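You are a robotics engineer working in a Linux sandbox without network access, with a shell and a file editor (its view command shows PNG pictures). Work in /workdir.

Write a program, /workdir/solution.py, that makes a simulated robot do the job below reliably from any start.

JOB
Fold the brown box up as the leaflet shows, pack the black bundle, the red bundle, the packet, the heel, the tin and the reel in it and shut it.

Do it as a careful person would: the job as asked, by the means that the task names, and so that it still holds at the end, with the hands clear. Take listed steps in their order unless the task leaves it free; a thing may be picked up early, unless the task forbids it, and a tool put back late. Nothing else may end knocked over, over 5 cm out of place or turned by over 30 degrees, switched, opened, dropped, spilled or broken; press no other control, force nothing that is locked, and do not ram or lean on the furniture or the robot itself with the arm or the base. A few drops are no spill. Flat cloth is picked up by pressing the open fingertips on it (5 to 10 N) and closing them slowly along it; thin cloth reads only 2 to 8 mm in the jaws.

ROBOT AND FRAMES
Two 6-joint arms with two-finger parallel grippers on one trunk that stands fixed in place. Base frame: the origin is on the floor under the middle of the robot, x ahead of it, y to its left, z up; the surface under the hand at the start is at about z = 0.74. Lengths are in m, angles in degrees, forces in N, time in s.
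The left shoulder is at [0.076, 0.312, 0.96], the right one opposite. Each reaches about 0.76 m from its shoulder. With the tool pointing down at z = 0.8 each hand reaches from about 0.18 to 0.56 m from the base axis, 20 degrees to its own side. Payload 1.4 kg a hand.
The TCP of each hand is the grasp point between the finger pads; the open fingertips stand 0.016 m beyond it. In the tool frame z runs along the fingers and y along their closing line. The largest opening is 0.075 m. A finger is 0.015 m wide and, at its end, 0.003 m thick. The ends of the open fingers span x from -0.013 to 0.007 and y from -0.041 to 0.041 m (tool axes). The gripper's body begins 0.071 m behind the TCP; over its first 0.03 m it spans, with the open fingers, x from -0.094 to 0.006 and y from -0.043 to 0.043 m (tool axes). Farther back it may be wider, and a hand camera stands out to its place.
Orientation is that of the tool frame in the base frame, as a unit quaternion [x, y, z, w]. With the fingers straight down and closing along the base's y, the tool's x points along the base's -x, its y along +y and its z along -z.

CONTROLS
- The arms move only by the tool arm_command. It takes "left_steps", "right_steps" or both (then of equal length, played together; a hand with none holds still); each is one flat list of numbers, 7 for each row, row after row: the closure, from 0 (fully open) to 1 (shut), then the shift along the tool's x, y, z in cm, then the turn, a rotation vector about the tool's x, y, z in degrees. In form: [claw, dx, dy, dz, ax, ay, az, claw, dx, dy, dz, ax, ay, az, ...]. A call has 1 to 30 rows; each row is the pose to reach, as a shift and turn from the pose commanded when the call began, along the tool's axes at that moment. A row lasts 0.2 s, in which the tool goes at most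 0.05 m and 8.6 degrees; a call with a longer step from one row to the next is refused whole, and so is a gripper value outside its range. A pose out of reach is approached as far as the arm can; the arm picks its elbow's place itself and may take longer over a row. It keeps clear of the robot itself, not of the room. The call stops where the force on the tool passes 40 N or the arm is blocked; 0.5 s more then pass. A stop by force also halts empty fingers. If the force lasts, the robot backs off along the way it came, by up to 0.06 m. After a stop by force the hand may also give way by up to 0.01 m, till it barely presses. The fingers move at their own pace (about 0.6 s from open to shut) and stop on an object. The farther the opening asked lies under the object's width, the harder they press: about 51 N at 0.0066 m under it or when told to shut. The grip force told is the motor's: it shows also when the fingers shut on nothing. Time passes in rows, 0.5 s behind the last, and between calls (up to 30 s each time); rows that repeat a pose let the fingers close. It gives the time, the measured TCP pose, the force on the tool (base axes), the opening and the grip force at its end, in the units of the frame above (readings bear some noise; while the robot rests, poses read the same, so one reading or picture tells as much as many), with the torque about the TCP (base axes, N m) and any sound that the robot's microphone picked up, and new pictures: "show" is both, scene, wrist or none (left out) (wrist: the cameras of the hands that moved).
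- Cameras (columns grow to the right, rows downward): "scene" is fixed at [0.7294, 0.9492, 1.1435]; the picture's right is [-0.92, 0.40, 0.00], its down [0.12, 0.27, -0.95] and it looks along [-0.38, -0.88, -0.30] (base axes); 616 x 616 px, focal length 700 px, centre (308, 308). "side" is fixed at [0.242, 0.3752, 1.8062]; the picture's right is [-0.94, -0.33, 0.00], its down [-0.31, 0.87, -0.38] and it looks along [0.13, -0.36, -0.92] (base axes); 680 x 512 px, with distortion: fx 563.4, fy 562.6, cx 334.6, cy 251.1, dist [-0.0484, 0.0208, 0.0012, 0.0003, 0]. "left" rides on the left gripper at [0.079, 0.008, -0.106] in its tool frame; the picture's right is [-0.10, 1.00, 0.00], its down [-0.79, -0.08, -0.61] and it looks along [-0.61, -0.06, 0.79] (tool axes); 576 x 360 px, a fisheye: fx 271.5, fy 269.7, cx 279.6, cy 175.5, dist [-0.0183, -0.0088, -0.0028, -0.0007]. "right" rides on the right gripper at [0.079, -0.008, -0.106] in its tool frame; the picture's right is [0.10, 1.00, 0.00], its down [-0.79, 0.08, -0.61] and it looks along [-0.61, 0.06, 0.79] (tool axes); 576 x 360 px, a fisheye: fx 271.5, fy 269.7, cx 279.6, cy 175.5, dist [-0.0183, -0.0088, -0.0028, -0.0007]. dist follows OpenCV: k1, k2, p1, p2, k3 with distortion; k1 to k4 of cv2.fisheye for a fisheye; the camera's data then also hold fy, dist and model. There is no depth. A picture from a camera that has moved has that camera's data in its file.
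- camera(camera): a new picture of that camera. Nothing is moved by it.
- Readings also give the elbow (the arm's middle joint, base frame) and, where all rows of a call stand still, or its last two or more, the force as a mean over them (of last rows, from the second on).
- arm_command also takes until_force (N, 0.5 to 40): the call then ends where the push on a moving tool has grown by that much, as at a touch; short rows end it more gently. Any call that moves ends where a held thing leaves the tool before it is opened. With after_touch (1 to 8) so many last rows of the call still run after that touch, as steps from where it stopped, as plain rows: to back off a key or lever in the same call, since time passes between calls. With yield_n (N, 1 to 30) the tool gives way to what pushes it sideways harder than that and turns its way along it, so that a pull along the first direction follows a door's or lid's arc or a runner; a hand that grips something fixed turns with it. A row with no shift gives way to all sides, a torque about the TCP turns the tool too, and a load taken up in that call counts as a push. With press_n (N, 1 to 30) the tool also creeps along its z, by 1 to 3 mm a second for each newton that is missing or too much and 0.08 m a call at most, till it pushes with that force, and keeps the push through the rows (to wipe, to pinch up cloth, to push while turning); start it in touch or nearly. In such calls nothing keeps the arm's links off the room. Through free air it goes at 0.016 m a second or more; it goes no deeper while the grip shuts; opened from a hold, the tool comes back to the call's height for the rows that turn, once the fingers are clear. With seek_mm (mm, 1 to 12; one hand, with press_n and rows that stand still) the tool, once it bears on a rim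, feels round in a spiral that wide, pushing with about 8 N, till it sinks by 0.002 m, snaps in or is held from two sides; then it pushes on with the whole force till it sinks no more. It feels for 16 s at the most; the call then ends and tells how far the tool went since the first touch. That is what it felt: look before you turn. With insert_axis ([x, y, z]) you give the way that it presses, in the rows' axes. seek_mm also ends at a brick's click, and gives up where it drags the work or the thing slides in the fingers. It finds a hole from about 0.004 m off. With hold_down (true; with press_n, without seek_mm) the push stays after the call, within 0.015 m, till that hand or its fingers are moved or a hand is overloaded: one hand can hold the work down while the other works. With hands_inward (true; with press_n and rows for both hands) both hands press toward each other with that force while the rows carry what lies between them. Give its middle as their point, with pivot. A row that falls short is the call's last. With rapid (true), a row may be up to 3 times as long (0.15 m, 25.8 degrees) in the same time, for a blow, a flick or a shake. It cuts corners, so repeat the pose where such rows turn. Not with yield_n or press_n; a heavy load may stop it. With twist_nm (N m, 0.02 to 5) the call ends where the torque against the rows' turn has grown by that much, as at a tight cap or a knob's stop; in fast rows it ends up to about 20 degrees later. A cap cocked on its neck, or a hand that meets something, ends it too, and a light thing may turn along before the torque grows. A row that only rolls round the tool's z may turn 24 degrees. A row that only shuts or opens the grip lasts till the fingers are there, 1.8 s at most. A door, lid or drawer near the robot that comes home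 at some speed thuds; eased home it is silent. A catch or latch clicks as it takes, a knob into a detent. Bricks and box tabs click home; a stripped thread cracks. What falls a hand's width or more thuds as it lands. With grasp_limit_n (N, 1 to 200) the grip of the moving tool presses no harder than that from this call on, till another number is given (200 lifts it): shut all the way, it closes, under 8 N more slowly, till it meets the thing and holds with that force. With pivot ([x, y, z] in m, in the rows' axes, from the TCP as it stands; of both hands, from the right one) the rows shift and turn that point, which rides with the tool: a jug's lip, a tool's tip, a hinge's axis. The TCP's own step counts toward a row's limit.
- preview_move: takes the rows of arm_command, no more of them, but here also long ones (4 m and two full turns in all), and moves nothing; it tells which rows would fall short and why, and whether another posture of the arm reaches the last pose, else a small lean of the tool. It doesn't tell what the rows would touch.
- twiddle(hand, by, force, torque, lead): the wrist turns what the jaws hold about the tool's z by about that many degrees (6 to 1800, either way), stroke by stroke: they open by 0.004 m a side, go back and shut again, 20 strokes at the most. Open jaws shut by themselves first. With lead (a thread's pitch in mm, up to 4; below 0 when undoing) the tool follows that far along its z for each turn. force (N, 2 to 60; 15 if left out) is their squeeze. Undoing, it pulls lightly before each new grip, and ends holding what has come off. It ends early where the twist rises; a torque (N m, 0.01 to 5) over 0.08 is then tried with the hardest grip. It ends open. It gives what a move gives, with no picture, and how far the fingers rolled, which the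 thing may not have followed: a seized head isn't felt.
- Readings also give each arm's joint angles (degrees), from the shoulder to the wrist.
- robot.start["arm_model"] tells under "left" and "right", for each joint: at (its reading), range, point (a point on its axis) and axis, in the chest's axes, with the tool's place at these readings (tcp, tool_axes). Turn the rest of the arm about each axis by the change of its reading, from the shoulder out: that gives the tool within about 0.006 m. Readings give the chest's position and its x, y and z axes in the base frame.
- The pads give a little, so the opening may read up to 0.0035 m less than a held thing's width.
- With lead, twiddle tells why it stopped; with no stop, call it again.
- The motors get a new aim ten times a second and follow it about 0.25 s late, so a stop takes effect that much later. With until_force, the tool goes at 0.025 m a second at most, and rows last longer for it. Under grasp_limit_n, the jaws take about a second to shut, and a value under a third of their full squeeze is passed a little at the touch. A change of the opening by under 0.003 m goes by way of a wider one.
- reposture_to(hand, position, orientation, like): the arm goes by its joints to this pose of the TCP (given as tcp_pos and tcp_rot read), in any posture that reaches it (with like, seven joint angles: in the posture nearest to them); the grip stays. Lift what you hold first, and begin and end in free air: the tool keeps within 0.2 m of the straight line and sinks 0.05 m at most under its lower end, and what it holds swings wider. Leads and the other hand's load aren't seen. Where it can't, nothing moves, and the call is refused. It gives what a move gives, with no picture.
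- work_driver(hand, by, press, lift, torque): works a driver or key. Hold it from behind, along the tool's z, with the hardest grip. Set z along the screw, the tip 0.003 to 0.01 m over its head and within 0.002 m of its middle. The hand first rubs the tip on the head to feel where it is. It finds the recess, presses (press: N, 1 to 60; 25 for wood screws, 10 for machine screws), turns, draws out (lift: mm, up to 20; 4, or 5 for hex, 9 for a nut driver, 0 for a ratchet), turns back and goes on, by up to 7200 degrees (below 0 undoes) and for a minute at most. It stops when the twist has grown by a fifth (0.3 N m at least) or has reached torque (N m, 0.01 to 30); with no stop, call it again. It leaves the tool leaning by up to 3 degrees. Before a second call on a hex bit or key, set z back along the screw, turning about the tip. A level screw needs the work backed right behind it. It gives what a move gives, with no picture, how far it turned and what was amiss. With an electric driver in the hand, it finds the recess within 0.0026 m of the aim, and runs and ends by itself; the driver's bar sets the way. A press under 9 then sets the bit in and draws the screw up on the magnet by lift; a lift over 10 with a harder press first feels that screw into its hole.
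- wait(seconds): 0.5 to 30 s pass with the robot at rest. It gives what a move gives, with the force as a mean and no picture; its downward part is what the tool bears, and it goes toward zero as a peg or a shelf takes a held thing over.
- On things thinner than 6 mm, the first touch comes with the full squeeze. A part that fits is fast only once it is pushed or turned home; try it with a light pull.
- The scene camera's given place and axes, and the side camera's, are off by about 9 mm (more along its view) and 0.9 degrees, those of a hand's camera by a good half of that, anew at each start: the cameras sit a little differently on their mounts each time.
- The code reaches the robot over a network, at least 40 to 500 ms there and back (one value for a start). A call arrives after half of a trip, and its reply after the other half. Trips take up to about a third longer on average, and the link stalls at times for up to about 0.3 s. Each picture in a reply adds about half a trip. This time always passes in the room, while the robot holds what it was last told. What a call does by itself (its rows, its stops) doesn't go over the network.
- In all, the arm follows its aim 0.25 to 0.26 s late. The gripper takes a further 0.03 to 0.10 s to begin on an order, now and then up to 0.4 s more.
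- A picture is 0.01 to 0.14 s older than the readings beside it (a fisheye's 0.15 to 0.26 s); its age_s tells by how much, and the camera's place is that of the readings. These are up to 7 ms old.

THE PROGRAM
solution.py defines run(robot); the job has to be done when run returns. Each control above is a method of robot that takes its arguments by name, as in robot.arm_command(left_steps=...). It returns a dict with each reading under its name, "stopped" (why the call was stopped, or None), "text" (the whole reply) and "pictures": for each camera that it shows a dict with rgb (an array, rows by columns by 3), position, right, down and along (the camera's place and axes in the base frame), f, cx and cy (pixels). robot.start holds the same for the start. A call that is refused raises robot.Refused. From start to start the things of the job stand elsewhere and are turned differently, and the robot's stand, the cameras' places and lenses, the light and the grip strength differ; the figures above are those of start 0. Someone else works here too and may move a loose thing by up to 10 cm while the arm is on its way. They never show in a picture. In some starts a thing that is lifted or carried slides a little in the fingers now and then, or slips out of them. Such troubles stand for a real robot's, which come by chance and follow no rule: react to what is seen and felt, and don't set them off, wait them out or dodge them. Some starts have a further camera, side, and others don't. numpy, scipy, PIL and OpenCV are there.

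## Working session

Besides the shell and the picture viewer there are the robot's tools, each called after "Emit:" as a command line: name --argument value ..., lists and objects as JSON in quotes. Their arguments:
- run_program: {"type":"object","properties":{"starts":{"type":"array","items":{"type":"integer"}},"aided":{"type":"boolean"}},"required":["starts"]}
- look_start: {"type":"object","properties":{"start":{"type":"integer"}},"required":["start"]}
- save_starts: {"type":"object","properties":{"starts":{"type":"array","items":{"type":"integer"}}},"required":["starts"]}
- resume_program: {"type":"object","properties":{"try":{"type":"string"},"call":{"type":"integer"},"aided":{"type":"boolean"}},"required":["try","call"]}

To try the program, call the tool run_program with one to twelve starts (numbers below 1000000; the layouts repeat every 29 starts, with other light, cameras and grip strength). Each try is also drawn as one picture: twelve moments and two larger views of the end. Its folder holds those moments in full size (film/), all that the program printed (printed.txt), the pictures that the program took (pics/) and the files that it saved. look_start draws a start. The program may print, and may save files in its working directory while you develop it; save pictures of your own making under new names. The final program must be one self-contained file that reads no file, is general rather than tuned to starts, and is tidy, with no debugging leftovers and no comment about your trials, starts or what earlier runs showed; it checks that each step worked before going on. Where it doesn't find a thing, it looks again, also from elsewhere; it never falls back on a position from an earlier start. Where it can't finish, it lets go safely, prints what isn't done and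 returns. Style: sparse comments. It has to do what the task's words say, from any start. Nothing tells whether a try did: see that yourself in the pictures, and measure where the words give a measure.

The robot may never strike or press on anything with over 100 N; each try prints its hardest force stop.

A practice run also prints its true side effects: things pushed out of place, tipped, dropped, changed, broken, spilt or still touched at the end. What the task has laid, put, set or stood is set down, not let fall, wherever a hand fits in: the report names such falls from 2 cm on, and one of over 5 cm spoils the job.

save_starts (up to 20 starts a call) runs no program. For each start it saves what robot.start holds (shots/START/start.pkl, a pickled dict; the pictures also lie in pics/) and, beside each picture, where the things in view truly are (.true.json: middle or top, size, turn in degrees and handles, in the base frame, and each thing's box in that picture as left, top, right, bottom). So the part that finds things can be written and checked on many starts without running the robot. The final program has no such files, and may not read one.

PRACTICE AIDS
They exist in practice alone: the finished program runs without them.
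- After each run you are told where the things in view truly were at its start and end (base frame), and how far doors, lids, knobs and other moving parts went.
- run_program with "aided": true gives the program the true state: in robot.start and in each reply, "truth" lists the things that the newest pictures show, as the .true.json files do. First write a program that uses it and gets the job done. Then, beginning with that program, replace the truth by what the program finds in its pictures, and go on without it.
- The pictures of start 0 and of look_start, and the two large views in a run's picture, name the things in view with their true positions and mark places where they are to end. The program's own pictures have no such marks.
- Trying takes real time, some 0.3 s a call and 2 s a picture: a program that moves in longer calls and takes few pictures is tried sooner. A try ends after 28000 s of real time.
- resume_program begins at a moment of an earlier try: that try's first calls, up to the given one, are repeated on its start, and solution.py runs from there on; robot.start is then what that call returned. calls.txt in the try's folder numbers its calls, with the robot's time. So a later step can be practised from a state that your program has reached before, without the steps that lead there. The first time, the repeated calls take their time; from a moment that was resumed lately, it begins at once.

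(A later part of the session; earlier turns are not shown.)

```bash
cd /workdir && ls && wc -l src/*.py && cat mk.sh last.sh && cat t/x4.py t/dbg.py t/ed.py
```

```text
dev
last.sh
mk.sh
pics
runs
shots
solution.py
src
start0
t
  126 src/a_geometry.py
  119 src/b_camera.py
  263 src/c_arms.py
   58 src/d_box.py
  225 src/e_track.py
  138 src/f_things.py
  194 src/g_moves.py
  324 src/h_fold.py
  315 src/i_pack.py
  183 src/j_job.py
 1945 total
#!/bin/bash
cd /workdir; cat src/*.py t/dbg.py "$@" > solution.py; python3 -c "import ast;ast.parse(open('/workdir/solution.py').read())"
#!/bin/bash
cd /workdir; date +%H:%M; n=$(ls runs | tail -1 | cut -c1-3)
for d in runs/${n}_*${2}; do echo "== $d"; grep -vE "${3:-zzzz}" $d/log.txt | sed 's/np.float64//g; s/\(\.[0-9]\)[0-9]\{6,\}/\1/g' | tail -${1:-60} | cut -c1-190; done
import sys
trace(Packer,'slide_blank','drag','pick',keys=())
trace(Folder,'pinch_ear','push_over',keys=('side','ear'))
trace(Folder,'take_wall','raise_front','roll_front','latch_front',keys=('front','top','inner','back','side'))
trace(Folder,'back_up','take_edge','carry','take_front',keys=('back','lid','wing','flap'))
trace(Job,'lower_lid','tuck_flap','shut',keys=('back wall','lid','flap'))
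def _T(*n): return ' '.join(f"{SHORT(k)}={tru(k).get('now',np.nan):.0f}" for k in n)
_go=Worker.go
def _go2(s,h,*st,**k):
    _go(s,h,*st,**k);f=sys._getframe(1)
    if f.f_code.co_name=='roll_front' and 'aim' in f.f_locals:
        H=s.hands[h];print('     roll aim',int(f.f_locals['aim']),'F %.1f'%f.f_locals['force'],s.where(h,TIP+Y*H.gap/2)[::2],_T('front','top','inner','left side','left front ear','right front ear'))
Worker.go=_go2
_fo=Job.follow
def _fo2(s,**l):
    _fo(s,**l);b=tru('brown box');print('     fol',' '.join(f"{h[0]} {s.load[h]:.1f} {s.where(h).round().astype(int)}" for h in l),_T('back','lid','flap'),b and np.round(np.array(b['centre'][:2])*1000))
Job.follow=_fo2
_pk=Packer.pack
_gl=Packer.glance
def _gl2(s,h,n):
    r=_gl(s,h,n);D['seen']=r and apply(inv(s.box),s.places[n][:3,3]).round();return r
Packer.glance=_gl2
def _pk2(s,n):
    _pk(s,n);t=tru(n);B=true_box({u['name']:u for u in D['reply'].get('truth',[])})
    print('  packed',n,'in_box',n not in s.loose,'seen',D['seen'],'true',t and B is not None and (apply(inv(B),np.array(t['centre'])*1000).round(),t['tilt']))
Packer.pack=_pk2
_rec=Packer.recover
def _rec2(s):
    e=sys.exc_info()[1]
    if e is not None:
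        import traceback;print('  RECOVER',D['calls'],str(e)[:90],[f.name for f in traceback.extract_tb(e.__traceback__) if f.name not in('wrapped','_go2')][-6:]);D['rec']=D.get('rec',0)+1
        if D['rec']>MAXREC: raise RuntimeError('too many')
    _rec(s)
Packer.recover=_rec2
MAXREC=3
def stages(j,first='a'):
    try:
        if first<='a':
            j.prepare();print('home',j.home[:2,3],'middle',j.middle,'edge %.0f'%j.edge,{n:T is not None and apply(inv(j.home),T[:3,3])[:2].round().tolist() for n,T in j.places.items()});save(j,'a')
        if first<='b': j.fold();save(j,'h')
        if first<='h': j.fill();save(j,'p')
        j.close();j.rig.call('camera',camera='scene');print('END ok',_T('back','lid','flap'))
    except Exception as e: oops(e)
    finish()
def run(robot): stages(Job(robot))

import pickle, time as _time
_print = print
def print(*a):
    line = ' '.join(map(str, a))
    if 'OFFLINE' in globals() or line.startswith(('OOPS', 'calls', 'END')): _print(line)
    if 'OFFLINE' not in globals(): open('log.txt', 'a').write(line + '\n')
np.set_printoptions(precision=1, suppress=True, linewidth=190)
SHORT = lambda n: n.replace('brown box ', '').replace('right ', 'R').replace('left ', 'L').replace('front ', 'f').replace('back ', 'b').replace('lid ', 'l').replace(' ', '')
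KEY = lambda n: (lambda k: {'front wall': 'front', 'wall top': 'top', 'inner wall': 'inner', 'back wall': 'back', 'lid flap': 'flap'}.get(k, k))(n.replace('brown box ', '').replace('lid wing', 'wing'))
D = dict(calls=0, reply={}, shots=[], t0=_time.time(), pics=0)
_call = Rig.call
def _call2(self, control, **a):
    r = _call(self, control, **a); D['calls'] += 1; D['reply'] = r
    for l in r['text'].split('\n'):
        if 'heard' in l: print('   SOUND', D['calls'], l[:120])
    return r
Rig.call = _call2
_picture = Rig.picture
def _picture2(self, name):
    p = _picture(self, name); r = D['reply']; D['pics'] += 1
    p.call = D['calls']; p.truth = {t['name']: t for t in r.get('truth', [])}
    D['shots'].append(dict(call=D['calls'], hand=name, T=p.T, q=p.q, way=p.way, gap=p.gap, truth=p.truth, told=self.hands[name].told, data={k: v for k, v in r['pictures'][name].items() if k != 'rgb'}, hands={h: (H.T, H.gap) for h, H in self.hands.items()}))
    return p
Rig.picture = _picture2
_send = Rig.send
def _send2(self, rows, *a):
    r = _send(self, rows, *a); short = [l for l in r['text'].split('\n') if 'out of reach' in l]
    if r['stopped'] or short: print('   STOP', D['calls'], list(rows[0]), str(r['stopped'] or short[0][50:])[:110]); return r
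    for n in rows[0]:
        H = self.hands[n]; d = apart(H.sent, H.told)
        if np.linalg.norm(H.push) < 0.5 and (d[0] > 24 or d[1] > 7) and len(rows) < 30: print('   OFF', D['calls'], n, '%.0f mm %.1f deg' % d, H.q, H.force)
    return r
Rig.send = _send2
def finish():
    pickle.dump(D['shots'], open('shots.pkl', 'wb'))
    print('calls', D['calls'], 'pics', D['pics'], 'real %.0f' % (_time.time() - D['t0']), 'cpu %.0f' % _time.process_time(), 'start', _time.strftime('%H:%M:%S', _time.gmtime(D['t0'])))
def true_box(tr):
    b = tr.get('brown box')
    if not b: return None
    R = rot(Z, b['yaw'] + 90)
    if b['tilt'] > 2: return pose(np.array(b['centre']) * 1000, R @ rot(Y, -b['tilt'])) @ pose(-1.2 * Z)
    return on_table(b['centre'][0] * 1000, b['centre'][1] * 1000, b['yaw'] + 90)
TR = {}
def status(tag='', keys=None):
    tr = {t['name']: t for t in D['reply'].get('truth', [])}; b = tr.get('brown box')
    print(f"#{D['calls']}", tag, b and f"({b['centre'][0]*1000:.0f},{b['centre'][1]*1000:.0f}) y{b['yaw']+90:.0f} t{b['tilt']}", ' '.join(f"{SHORT(KEY(n))}={t['now']:.0f}" for n, t in tr.items() if 'now' in t and abs(t['now']) > 2.5 and (keys is None or any(k in KEY(n) for k in keys))))
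_look = Worker.look
def _look2(self, *a, **k):
    import sys
    n0 = len(D['shots']); prior = (self.box, dict(self.angles), dict(self.doubt))
    s = _look(self, *a, **k); tr = {}
    for p in s.pictures: tr.update(p.truth)
    for sh in D['shots'][n0:]: sh.update(look=(n0, prior, k), by=sys._getframe(1).f_code.co_name, cal={h: (H.mount, H.arm.error, self.white[h]) for h, H in self.hands.items()})
    B = true_box(tr); e = ''
    if B is not None:
        D.setdefault('M', self.box @ inv(B)); E = inv(D['M'] @ B) @ self.box
        e = f"box err {E[:3,3].round().astype(int).tolist()} {heading(E[:3,0]):.0f}"
    A = {KEY(n): t['now'] for n, t in tr.items() if 'now' in t}
    print(f"#{D['calls']} look {sys._getframe(1).f_code.co_name} {''.join(p.hand[0] for p in s.pictures)} n{s.matched} s{s.share:.2f} {e}", ' '.join(f"{SHORT(n)}={A[n]:.0f}({self.angles[n]-A[n]:+.0f}{'?'*int(s.doubt[n]>4)})" for n in HINGES if n in A and (abs(self.angles[n] - A[n]) > 4 or prior[2][n] > 6)))
    return s
Worker.look = _look2
def trace(cls, *names, keys=None):
    for n in names:
        def wrapped(self, *a, _f=getattr(cls, n), _n=n, **k):
            try: r = _f(self, *a, **k)
            except Failed as e: status(f'!! {_n} {e}'); raise
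            status(f"{_n} {' '.join(str(x) for x in a if isinstance(x, str))} g{self.hands['left'].gap:.1f}/{self.hands['right'].gap:.1f}", keys); return r
        setattr(cls, n, wrapped)
def save(j, name):
    r = j.rig.robot; j.rig.robot = None; pickle.dump(({k: v for k, v in vars(j).items() if k not in ('rig', 'hands')}, j.rig.clicks, {h: ({k: v for k, v in vars(H).items() if k != 'arm'}, vars(H.arm)) for h, H in j.hands.items()}, D.get('M')), open(name + '.pkl', 'wb')); j.rig.robot = r
    print('== saved', name, 'at call', D['calls'], 't', D['reply'].get('time_s'))
def restore(cls, robot, path):
    import glob
    a, clicks, hands, D['M'] = pickle.load(open(glob.glob(f'/workdir/runs/{path}.pkl')[0], 'rb'))
    j = cls.__new__(cls); vars(j).update(a); j.rig = Rig.__new__(Rig); j.rig.robot, j.rig.clicks, j.rig.still = robot, clicks, False; j.hands = j.rig.hands = {}
    for h, (u, v) in hands.items():
        H = Hand.__new__(Hand); vars(H).update(u); H.arm = Arm.__new__(Arm); vars(H.arm).update(v); j.hands[h] = H; q = H.q; H.read(robot.start)
        if np.abs(q - H.q).max() > 2: print('restore mismatch', h, H.q - q)
    return j
def oops(e):
    import traceback
    print('OOPS', repr(e)[:200], [f'{f.name}:{f.lineno}' for f in traceback.extract_tb(e.__traceback__) if f.name != 'wrapped'][-6:])
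def snap(j, *cams):
    for c in cams: j.rig.call('camera', camera=c)
def tru(n): return next((t for t in D['reply'].get('truth', []) if KEY(t['name']) == n), {})
def see(j, *names):
    got = {}
    for c in ('side', 'scene', 'left', 'right'):
        if all(n in got for n in names): break
        try: j.rig.call('camera', camera=c)
        except Exception: continue
        got.update({KEY(t['name']): t.get('now') for t in D['reply'].get('truth', [])})
    return [got.get(n) for n in names]
def watch_push(every=4):
    po = Worker.push_over
    def po2(s, hand, panel, spot, *a, **k):
        go = Worker.go; par = PANELS[panel][0]
        def go2(s, h, *st, **k):
            for i in range(0, len(st), every):
                go(s, h, *st[i:i + every], **k); e, w = see(s, panel, par); H = s.hands[h]
                F = frames({**s.angles, panel: e or 0, par: w or 0})[panel]; L = apply(inv(s.frame(h) @ F), H.tip) * MIRROR[h]
                print('     ', SHORT(panel), e, 'wall', w, 'tip on blank', L, 'lag', s.frame(h)[:3, :3].T @ (H.tip - apply(H.goal, TIP)), 'F %.1f' % np.linalg.norm(H.push))
        Worker.go = go2
        try: po(s, hand, panel, spot, *a, **k)
        finally: Worker.go = go
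    Worker.push_over = po2
def sub(path, a, b, n=1):
    path='/workdir/'+path;s=open(path).read(); assert s.count(a)>=1,(path,a); open(path,'w').write(s.replace(a,b) if n==0 else s.replace(a,b,n))
def cut(path, a, b, new):
    path='/workdir/'+path;s=open(path).read(); i=s.index(a); j=s.index(b,i) if b else len(s); open(path,'w').write(s[:i]+new+s[j:])
G,H,I,J='src/g_moves.py','src/h_fold.py','src/i_pack.py','src/j_job.py'
```

```bash
cd /workdir && cat src/a_geometry.py src/b_camera.py src/c_arms.py
```

```text
"""Folds the flat card blank into a box, packs six things in it and shuts it.

Lengths are in mm, angles in degrees, forces in N. The box frame has its origin under the middle of the bottom,
x toward the lid and y to the left. Moves are written for the left hand and mirrored for the right one.
"""
import re
import time

import cv2
import numpy as np
from scipy.spatial.transform import Rotation

X, Y, Z = np.eye(3)
HANDS = ("left", "right")
OTHER = {"left": "right", "right": "left"}
SIDE = {"left": 1, "right": -1}
MIRROR = {"left": np.array([1, 1, 1]), "right": np.array([1, -1, 1])}
TABLE = 740.0
TIP = np.array([3.0, 0.0, 14.5])                        # shut fingertips in the tool frame


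class Failed(Exception):
    pass


class Stopped(Failed):
    pass


# ---- geometry

def unit(v):
    v = np.asarray(v, float)
    return v / (np.linalg.norm(v, axis=-1, keepdims=True) + 1e-12)


def turned(vector):
    return cv2.Rodrigues(np.radians(np.asarray(vector, float)))[0]


def rot(axis, deg):
    return turned(unit(axis) * deg)


def rotvec(R):
    return np.degrees(Rotation.from_matrix(R[:3, :3]).as_rotvec())


def pose(p=(0, 0, 0), R=np.eye(3)):
    T = np.eye(4)
    T[:3, :3], T[:3, 3] = R, p
    return T


def nudge(x):
    return pose(x[:3], turned(x[3:6]))


def about(point, axis, deg):
    R = rot(axis, deg)
    return pose(point - R @ point, R)


def on_table(x, y, yaw=0.0):
    return pose([x, y, TABLE], rot(Z, yaw))


def heading(v):
    return np.degrees(np.arctan2(v[1], v[0]))


def flat(T):
    return on_table(T[0, 3], T[1, 3], heading(T[:3, 0]))


def inv(T):
    return pose(-T[:3, :3].T @ T[:3, 3], T[:3, :3].T)


def apply(T, P):
    return np.asarray(P, float) @ T[:3, :3].T + T[:3, 3]


def blend(A, B, t):
    return pose(A[:3, 3] * (1 - t) + B[:3, 3] * t, A[:3, :3] @ turned(rotvec(inv(A) @ B) * t))


def apart(A, B):
    return np.linalg.norm(A[:3, 3] - B[:3, 3]), np.linalg.norm(rotvec(inv(A) @ B))


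def wrap(a, period=360):
    return (a + period / 2) % period - period / 2


def between(keys, count):
    """The rows after the first of a table, with `count` even steps from each row to the next."""
    keys = np.array(keys, float)
    return np.concatenate([np.linspace(a, b, count + 1)[1:] for a, b in zip(keys[:-1], keys[1:])])


def robust_step(residual, x, sigma, scale):
    """One Gauss-Newton step on Cauchy-weighted residuals with a zero-mean prior on x."""
    r = residual(x)
    J = np.array([(residual(x + e * 1e-3) - r) / 1e-3 for e in np.eye(len(x))]).T
    w = 1 / (scale ** 2 + r ** 2)
    return x - np.linalg.solve(J.T @ (J * w[:, None]) + np.diag(1 / sigma ** 2), J.T @ (w * r) + x / sigma ** 2)


def tool(tip, z, x, at=TIP):
    """The tool pose that has its point `at` on `tip`, its fingers along z and its flat side toward x."""
    z = unit(z)
    y = unit(np.cross(z, x))
    R = np.array([np.cross(y, z), y, z]).T
    return pose(np.asarray(tip, float) - R @ at, R)


def lean(forward=0.0, inward=0.0, toward=180.0):
    """Directions of the fingers, tipped away from the robot and toward the middle, and of their flat side."""
    return rot(X, -inward) @ rot(Y, -forward) @ -Z, rot(Z, toward) @ X


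def leans(*keys):
    """A lean for each fold angle, from rows of: angle, forward, inward, toward."""
    K = np.array(keys, float)
    return lambda a: lean(*(np.interp(a, K[:, 0], K[:, i]) for i in (1, 2, 3)))


# ---- hand cameras

class Picture:
    def __init__(self, data):
        self.rgb = data["rgb"]
        self.f = np.array([data["f"], data.get("fy", data["f"])])
        self.c = np.array([data["cx"], data["cy"]])
        self.k = np.asarray(data["dist"], float)
        axes = np.array([data["right"], data["down"], data["along"]]).T
        self.T = pose(np.asarray(data["position"]) * 1000, Rotation.from_matrix(axes).as_matrix())

    def project(self, P, T=None):
        v = apply(inv(self.T if T is None else T), P)
        r = np.linalg.norm(v[..., :2], axis=-1, keepdims=True) + 1e-9
        t = np.minimum(np.arctan2(r, v[..., 2:]), 1.45)
        return v[..., :2] / r * t * np.polyval([*self.k[::-1], 1], t * t) * self.f + self.c

    def rays(self, px):
        seen = (np.asarray(px, float) - self.c) / self.f
        t = d = np.linalg.norm(seen, axis=-1, keepdims=True) + 1e-9
        for _ in range(6):
            t = d / np.polyval([*self.k[::-1], 1], np.minimum(t, 1.45) ** 2)
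        return np.concatenate([seen / d * np.sin(t), np.cos(t)], -1) @ self.T[:3, :3].T

    def on_level(self, px, z):
        rays = self.rays(px)
        return self.T[:3, 3] + rays * (z - self.T[2, 3]) / np.minimum(rays[..., 2:], -0.02)

    def inside(self, px, rim=3):
        h, w = self.rgb.shape[:2]
        ok = (px[..., 0] > rim) & (px[..., 0] < w - 1 - rim) & (px[..., 1] > rim) & (px[..., 1] < h - 1 - rim)
        return ok & (np.linalg.norm((px - self.c) / self.f, axis=-1) < 1.03)

    def develop(self, white, mount):
        """Adds the white-balanced colour, the brightness, how card-like each pixel is and where the gripper isn't."""
        tint, self.light = colours(self.rgb)
        tint = (tint - white).astype(np.float32)
        self.hue, self.saturation = np.degrees(np.arctan2(tint[..., 1], tint[..., 0])), np.linalg.norm(tint, axis=-1)
        brown, stray = tint @ CARD / (CARD @ CARD), np.abs(tint @ unit(CARD[::-1] * [1, -1]))
        self.card = (ramp(brown, 0.2, 0.9) * ramp(brown, 2.1, 1.7) * ramp(stray, 0.13, 0.07)).astype(np.float32)
        hidden = np.zeros(self.light.shape, np.uint8)
        for s in (1, -1):
            for part in zip(FINGER_SHADOW[:-1], FINGER_SHADOW[1:]):
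                P = [(x, s * (self.gap / 2 + y), z) for z, back, half in part for x, y in ((7, 0), (7, half), (back, 0))]
                cv2.fillConvexPoly(hidden, cv2.convexHull(np.int32(self.project(P, mount))), 1)
        cv2.fillPoly(hidden, [np.int32(self.project(BODY_SHADOW, mount))], 1)
        rows, columns = np.indices(hidden.shape)
        self.free = (self.inside(np.stack([columns, rows], -1)) & (cv2.dilate(hidden, np.ones((7, 7))) == 0)
                     ).astype(np.float32)


CARD = np.array([0.175, -0.23])                         # tint: logs of red and of blue over green
FINGER_SHADOW = [(15, -3, 3), (0, -16, 5.5), (-20, -28, 10.5), (-50, -60, 23), (-62, -90, 25)]
BODY_SHADOW = [(7, y, -62) for y in range(-54, 55, 18)] + [(7, 54, -140), (7, 0, -140), (7, -54, -140)]


def ramp(v, zero, one):
    return np.clip((v - zero) / (one - zero), 0, 1)


def colours(rgb):
    logs = np.log(cv2.GaussianBlur(rgb.astype(np.float32), (0, 0), 0.6) + 3)
    return logs[..., ::2] - logs[..., 1:2], logs[..., 1]


def find_white(pictures):
    """A camera's colour cast: the tint that is common both as the light table and, shifted, as the card."""
    tint, light = (np.concatenate([part[:230:2, ::2].reshape(115 * part.shape[1] // 2, -1) for part in parts])
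                   for parts in zip(*(colours(p.rgb) for p in pictures)))
    bins = np.arange(-0.405, 0.41, 0.01)
    table, card = (cv2.GaussianBlur(np.histogram2d(*t.T, bins=bins)[0], (0, 0), 1.5)
                   for t in (tint[light[:, 0] > np.log(100)], tint[light[:, 0] > np.log(60)] - CARD))
    return bins[list(np.unravel_index(np.argmax(table * card), table.shape))] + 0.005


def sample(image, px):
    grid = px.reshape(len(px), -1, 2).astype(np.float32)
    return cv2.remap(image, grid, None, cv2.INTER_LINEAR).reshape(px.shape[:-1] + image.shape[2:])


def peak(score):
    """Sub-sample place and height of the maximum of each row."""
    rows = np.arange(len(score))
    k = np.clip(score.argmax(1), 1, score.shape[1] - 2)
    a, b, c = score[rows, k - 1], score[rows, k], score[rows, k + 1]
    return k + np.clip(0.5 * (a - c) / np.minimum(a - 2 * b + c, -1e-6), -1, 1), b


FINGER_OUTER = [(7, 40.6, 12), (7, 42.8, 0), (7, 44.9, -12), (7, 48.0, -20), (7, 60.6, -50)]
FINGER_INNER = [(5.5, 37.5, 14), (-3.1, 37.5, 14.1), (-8, 37.5, 9.5), (-17.4, 37.5, -1.6), (-30.5, 37.5, -22.5)]


def fit_mount(pictures, mount):
    """Where the hand camera sits on the tool, from the outline of the open fingers."""
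    P, D, side = [], [], []
    for line, out in ((FINGER_OUTER, 1), (FINGER_INNER, -1)):
        for a, b in zip(np.array(line[:-1], float), np.array(line[1:], float)):
            for t in np.arange(0, 1, 1.5 / np.linalg.norm(b - a)):
                for hand in HANDS:
                    P.append((a + t * (b - a)) * MIRROR[hand])
                    D.append(unit(b - a) * MIRROR[hand])
                    side.append(SIDE[hand] * out)
    P, D, side, pic = np.array(P), np.array(D), np.array(side), pictures[0]
    grey = np.mean([p.rgb.max(-1) for p in pictures], 0).astype(np.float32)
    coarse = np.log(cv2.GaussianBlur(grey, (0, 0), 0.6) + 20)
    x, sigma = np.zeros(6), np.array([5, 5, 5, 0.4, 0.4, 0.4])
    for reach in (30, 16, 8, 4, 3):
        px = pic.project(P, mount @ nudge(x))
        along = unit(pic.project(P + 0.1 * D, mount @ nudge(x)) - px)
        normal = np.c_[along[:, 1], -along[:, 0]] * side[:, None]
        steps = np.arange(-reach - 1, reach + 1.1, 0.5)
        line = sample(coarse if reach > 4 else grey, px[:, None] + normal[:, None] * steps[:, None])
        found = px + normal * (peak(line[:, 4:] - line[:, :-4])[0] / 2 - reach)[:, None]
        for _ in range(5):
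            x = robust_step(lambda v: ((pic.project(P, mount @ nudge(v)) - found) * normal).sum(1), x, sigma,
                            max(0.7, reach / 5))
    return mount @ nudge(x)


# ---- arms

JOINTS = [0, 1, 3, 4, 5, 6]
STICK = np.array([0.15, 1.2, 0.8, 0.82, 0.85, 0.9])     # joint friction as an angle
SAG = np.array([0.0, 0.3, 0.2, 0.0, 0.0, 0.0])
GAIN = np.radians([80, 80, 80, 10, 10, 10])             # joint stiffness, N m per degree
PLAY = np.array([-0.15, 0.0, 0.1, -0.4, -0.55, -0.85])  # backlash


class Arm:
    """Kinematics of one arm, and a fitted model of how the real tool differs from its readings."""
    SIGMA = np.r_[[2.5] * 6, [3.0] * 3, [0.7] * 3, [2.0] * 3, [0.6] * 6, [0.25] * 6]

    def __init__(self, model, chest):
        self.at = np.array(model["at"])[JOINTS]
        self.low, self.high = np.array(model["range"])[JOINTS].T
        self.low[2] = 18
        self.points = (np.array(model["point"])[JOINTS] + chest) * 1000
        self.axes = unit(np.array(model["axis"])[JOINTS])
        self.home = pose((np.array(model["tcp"]) + chest) * 1000,
                         Rotation.from_matrix(np.array(model["tool_axes"]).T).as_matrix())
        self.K = np.array([np.cross(np.eye(3), a) for a in self.axes])
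        self.set_error(np.zeros(len(self.SIGMA)))

    def set_error(self, e):
        self.error = e
        self.foot = pose(self.points[0]) @ nudge(e[6:12]) @ pose(-self.points[0])
        self.end = pose(e[12:15])

    def chain(self, q):
        a = np.radians(q - self.at)[:, None, None]
        turns = np.eye(3) + np.sin(a) * self.K + (1 - np.cos(a)) * (self.K @ self.K)
        R, p, points, axes = np.eye(3), np.zeros(3), np.empty((6, 3)), np.empty((6, 3))
        for i in range(6):
            points[i], axes[i] = R @ self.points[i] + p, R @ self.axes[i]
            R = R @ turns[i]
            p = points[i] - R @ self.points[i]
        return pose(p, R) @ self.home, points, axes

    def fk(self, q):
        return self.chain(q)[0]

    def jacobian(self, q):
        T, points, axes = self.chain(q)
        return T, np.vstack([np.cross(axes, T[:3, 3] - points).T, axes.T])

    def ik(self, T, q=None):
        if q is None:
            q = np.array([heading(T[:3, 3] - self.points[0]) * self.axes[0][2], 40, 80, 40, 90, 0])
        for _ in range(25):
            M, J = self.jacobian(q)
            miss = np.r_[T[:3, 3] - M[:3, 3], cv2.Rodrigues(T[:3, :3] @ M[:3, :3].T)[0].ravel() * 200]
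            if np.abs(miss).max() < 0.02:
                return np.r_[q[:5], wrap(q[5])], True
            J[3:] *= 200
            step = np.degrees(np.linalg.solve(J.T @ J + 10 * np.eye(6), J.T @ miss))
            q = q + step * min(1, 25 / np.abs(step).max())
            q[2] = max(q[2], 2)
        return q, False

    def slip(self, q, way):
        e = self.error
        return e[:6] + e[15:21] * (q - [40, 40, 80, 50, 90, 0]) / 50 + (PLAY + e[21:27]) * way

    def real(self, q, way):
        return self.foot @ self.fk(q + self.slip(q, way)) @ self.end

    def solve(self, T, q=None, way=0.0):
        """Motor angles that bring the real tool to T, and how many degrees they keep from the joints' ends."""
        joints, found = self.ik(inv(self.foot) @ T @ inv(self.end), q)
        q = joints - self.slip(joints - self.slip(joints, way), way)
        return q, min((q - self.low).min(), (self.high - q).min()) if found else -np.inf


class Step:
    """A waypoint: real tool pose, opening, force to lean with, and the most mm per row on the way there."""

    def __init__(self, T=None, gap=None, push=(0, 0, 0), pace=30.0, rows=1, swing=False):
        self.T, self.gap, self.push = T, gap, np.asarray(push, float)
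        self.pace, self.rows, self.swing = pace, rows, swing


class Hand:
    def __init__(self, name, start):
        self.name = name
        self.arm = Arm(start["arm_model"][name], np.array(start["chest position"]))
        self.read(start)
        self.settle()
        self.way = np.zeros(6)
        self.claw = float(np.clip(1 - self.gap / 75, 0, 1))
        self.mount = inv(self.told) @ Picture(start["pictures"][name]).T

    def read(self, reply):
        n = self.name
        self.told = pose(np.array(reply[n + "_tcp_pos"]) * 1000, Rotation.from_quat(reply[n + "_tcp_rot"]).as_matrix())
        self.q = np.array(reply[n + "_joint angles"])[JOINTS]
        self.force = np.array(reply[n + "_force"])
        self.gap = reply[n + "_finger_gap"] * 1000

    def settle(self):
        """Takes the measured pose as the commanded one, as the robot does after a stop."""
        self.sent, self.aim, self.at = self.told, self.q, self.q
        self.lead, self.push, self.moved = np.zeros(6), np.zeros(3), False

    @property
    def T(self):
        return self.arm.real(self.q, self.way)

    @property
    def goal(self):
        return self.arm.real(self.aim, self.way)

    @property
    def tip(self):
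        return apply(self.T, TIP)

    def give(self, direction):
        """How many mm the tip yields for each newton along this direction."""
        lever = self.arm.jacobian(self.q)[1][:3].T @ direction
        return lever @ np.radians(lever / 1000 / GAIN)

    def flex(self, q):
        return self.arm.jacobian(q)[1][:3].T @ self.push / 1000 / GAIN

    def rows(self, step):
        """Commands for one waypoint, led by the joints' friction and by the force asked."""
        arm = self.arm
        if step.T is None and step.push.any() and not self.moved:
            self.aim = self.q
        self.moved = True
        A, push, first, out = self.goal, self.push, self.aim, []
        B = A if step.T is None else step.T
        self.claw = self.claw if step.gap is None else 1 - step.gap / 75
        far, turn = apart(A, B)
        count = max(step.rows, int(np.ceil(max(far / step.pace, turn / min(7.0, step.pace)))))
        if step.swing:
            last, room = arm.solve(B, None, self.way)
            count = max(count, int(np.abs(last - first).max() / 8) + 1)
        for t in np.arange(1, count + 1) / count:
            q, room = (first + t * (last - first), room) if step.swing else arm.solve(blend(A, B, t), self.aim, self.way)
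            if room < -6:
                raise Failed(f"the {self.name} arm cannot reach {B[:3, 3].round()}")
            way = np.clip(self.way + (q - self.aim) / 0.7, -1, 1)
            q = np.clip(q - arm.slip(q, way) + arm.slip(q, self.way), arm.low, arm.high)
            self.aim, self.way, self.push = q, way, push + t * (step.push - push)
            q = q + self.flex(q)
            moving = np.abs(q - self.at) > 0.15
            self.lead, self.at = np.where(moving, np.sign(q - self.at), self.lead), np.where(moving, q, self.at)
            command = np.clip(q + STICK * self.lead - SAG, arm.low + [0.5, 0.5, -3.5, 0.5, 0.5, 0.5], arm.high - 0.5)
            out.append((arm.fk(command), self.claw))
        return out


class Rig:
    def __init__(self, robot):
        self.robot = robot
        self.hands = {n: Hand(n, robot.start) for n in HANDS}
        self.clicks, self.still = 0, True

    def call(self, control, **args):
        self.still = control == "camera"
        try:
            reply = getattr(self.robot, control)(**args)
        except self.robot.Refused as refusal:
            raise Failed(f"the robot refused a move: {refusal}")
        self.clicks += sum(line.count("click") for line in reply.get("text", "").split("\n") if "heard" in line)
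        if "left_tcp_pos" in reply:
            for hand in self.hands.values():
                hand.read(reply)
        return reply

    def picture(self, name):
        if not self.still:
            time.sleep(0.25)
        hand = self.hands[name]
        picture = Picture(self.call("camera", camera=name)["pictures"][name])
        picture.hand, picture.q, picture.way, picture.gap = name, hand.q, hand.way, hand.gap
        return self.locate(picture)

    def locate(self, picture):
        """Places the camera of a picture by the arm's model."""
        hand = self.hands[picture.hand]
        T = hand.arm.real(picture.q, picture.way)
        picture.T, picture.tip = T @ hand.mount, apply(T, TIP)
        return picture

    def plan(self, plans):
        """Rows for lists of Steps, one list for each hand named, in step with each other."""
        tracks = {n: [] for n in plans}
        for hand in map(self.hands.get, plans):
            hand.at, hand.moved = hand.q + hand.flex(hand.q), False
        for i in range(max(map(len, plans.values()))):
            for n, plan in plans.items():
                if i < len(plan):
                    tracks[n] += self.hands[n].rows(plan[i])
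            longest = max(map(len, tracks.values()))
            for track in tracks.values():
                track += track[-1:] * (longest - len(track))
        return [dict(zip(tracks, row)) for row in zip(*tracks.values())]

    def move(self, squeeze=None, **plans):
        hands = [self.hands[n] for n in plans]
        before = [dict(vars(hand)) for hand in hands]
        try:
            rows = self.plan(plans)
        except Failed:
            for hand, state in zip(hands, before):
                vars(hand).update(state)
            raise
        self.play(rows, squeeze)
        for _ in range(3):
            before = [hand.q for hand in hands]
            if not any(np.abs(hand.q - hand.aim).max() > 4 and not hand.push.any() for hand in hands):
                break
            self.play(rows[-1:] * 2)
            if max(np.abs(hand.q - q).max() for hand, q in zip(hands, before)) < 1:
                break

    def spread(self, rows):
        """The rows with more between them wherever a step would be too long."""
        last, out = {n: self.hands[n].sent for n in rows[0]}, []
        for row in rows:
            parts = 1 + int(max(max(far / 48, turn / 8.3) for n in row for far, turn in [apart(last[n], row[n][0])]))
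            out += [{n: (blend(last[n], T, k / parts), claw) for n, (T, claw) in row.items()} for k in range(1, parts + 1)]
            last = {n: row[n][0] for n in row}
        return out

    def play(self, rows, squeeze=None):
        """Sends rows. A call that ends only because card came loose from the jaws is taken up where it ended."""
        rows, patience = self.spread(rows), 3
        while rows:
            held = {n: (hand.sent, hand.claw) for n, hand in self.hands.items()}
            reply = self.send(rows[:30], squeeze)
            stop = str(reply["stopped"] or "")
            short = [line for line in reply["text"].split("\n") if "out of reach" in line]
            if "left the tool" in stop and patience and not short:
                for hand in self.hands.values():
                    hand.sent = hand.told
                done = min([int(row) for row in re.findall(r"row (\d+)", stop)] + [len(rows), 30]) - 1
                rows, patience = self.spread([held | row for row in rows[done:]]), patience - 1
            elif stop or short:
                idle = {n: [Step(push=hand.push, rows=2)] for n, hand in self.hands.items()
                        if n not in rows[0] and hand.push.any()}
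                for n in HANDS if stop else rows[0]:
                    self.hands[n].settle()
                if idle and stop:
                    self.move(**idle)
                raise Stopped(stop or short[0])
            else:
                rows = rows[30:]

    def send(self, rows, squeeze):
        args = {} if squeeze is None else {"grasp_limit_n": squeeze}
        for n in rows[0]:
            back = inv(self.hands[n].sent)
            args[n + "_steps"] = [float(v) for row in rows for D in [back @ row[n][0]]
                                  for v in (row[n][1], *D[:3, 3] / 10, *rotvec(D))]
        reply = self.call("arm_command", **args)
        for n in rows[0]:
            self.hands[n].sent = rows[-1][n][0]
        return reply
```

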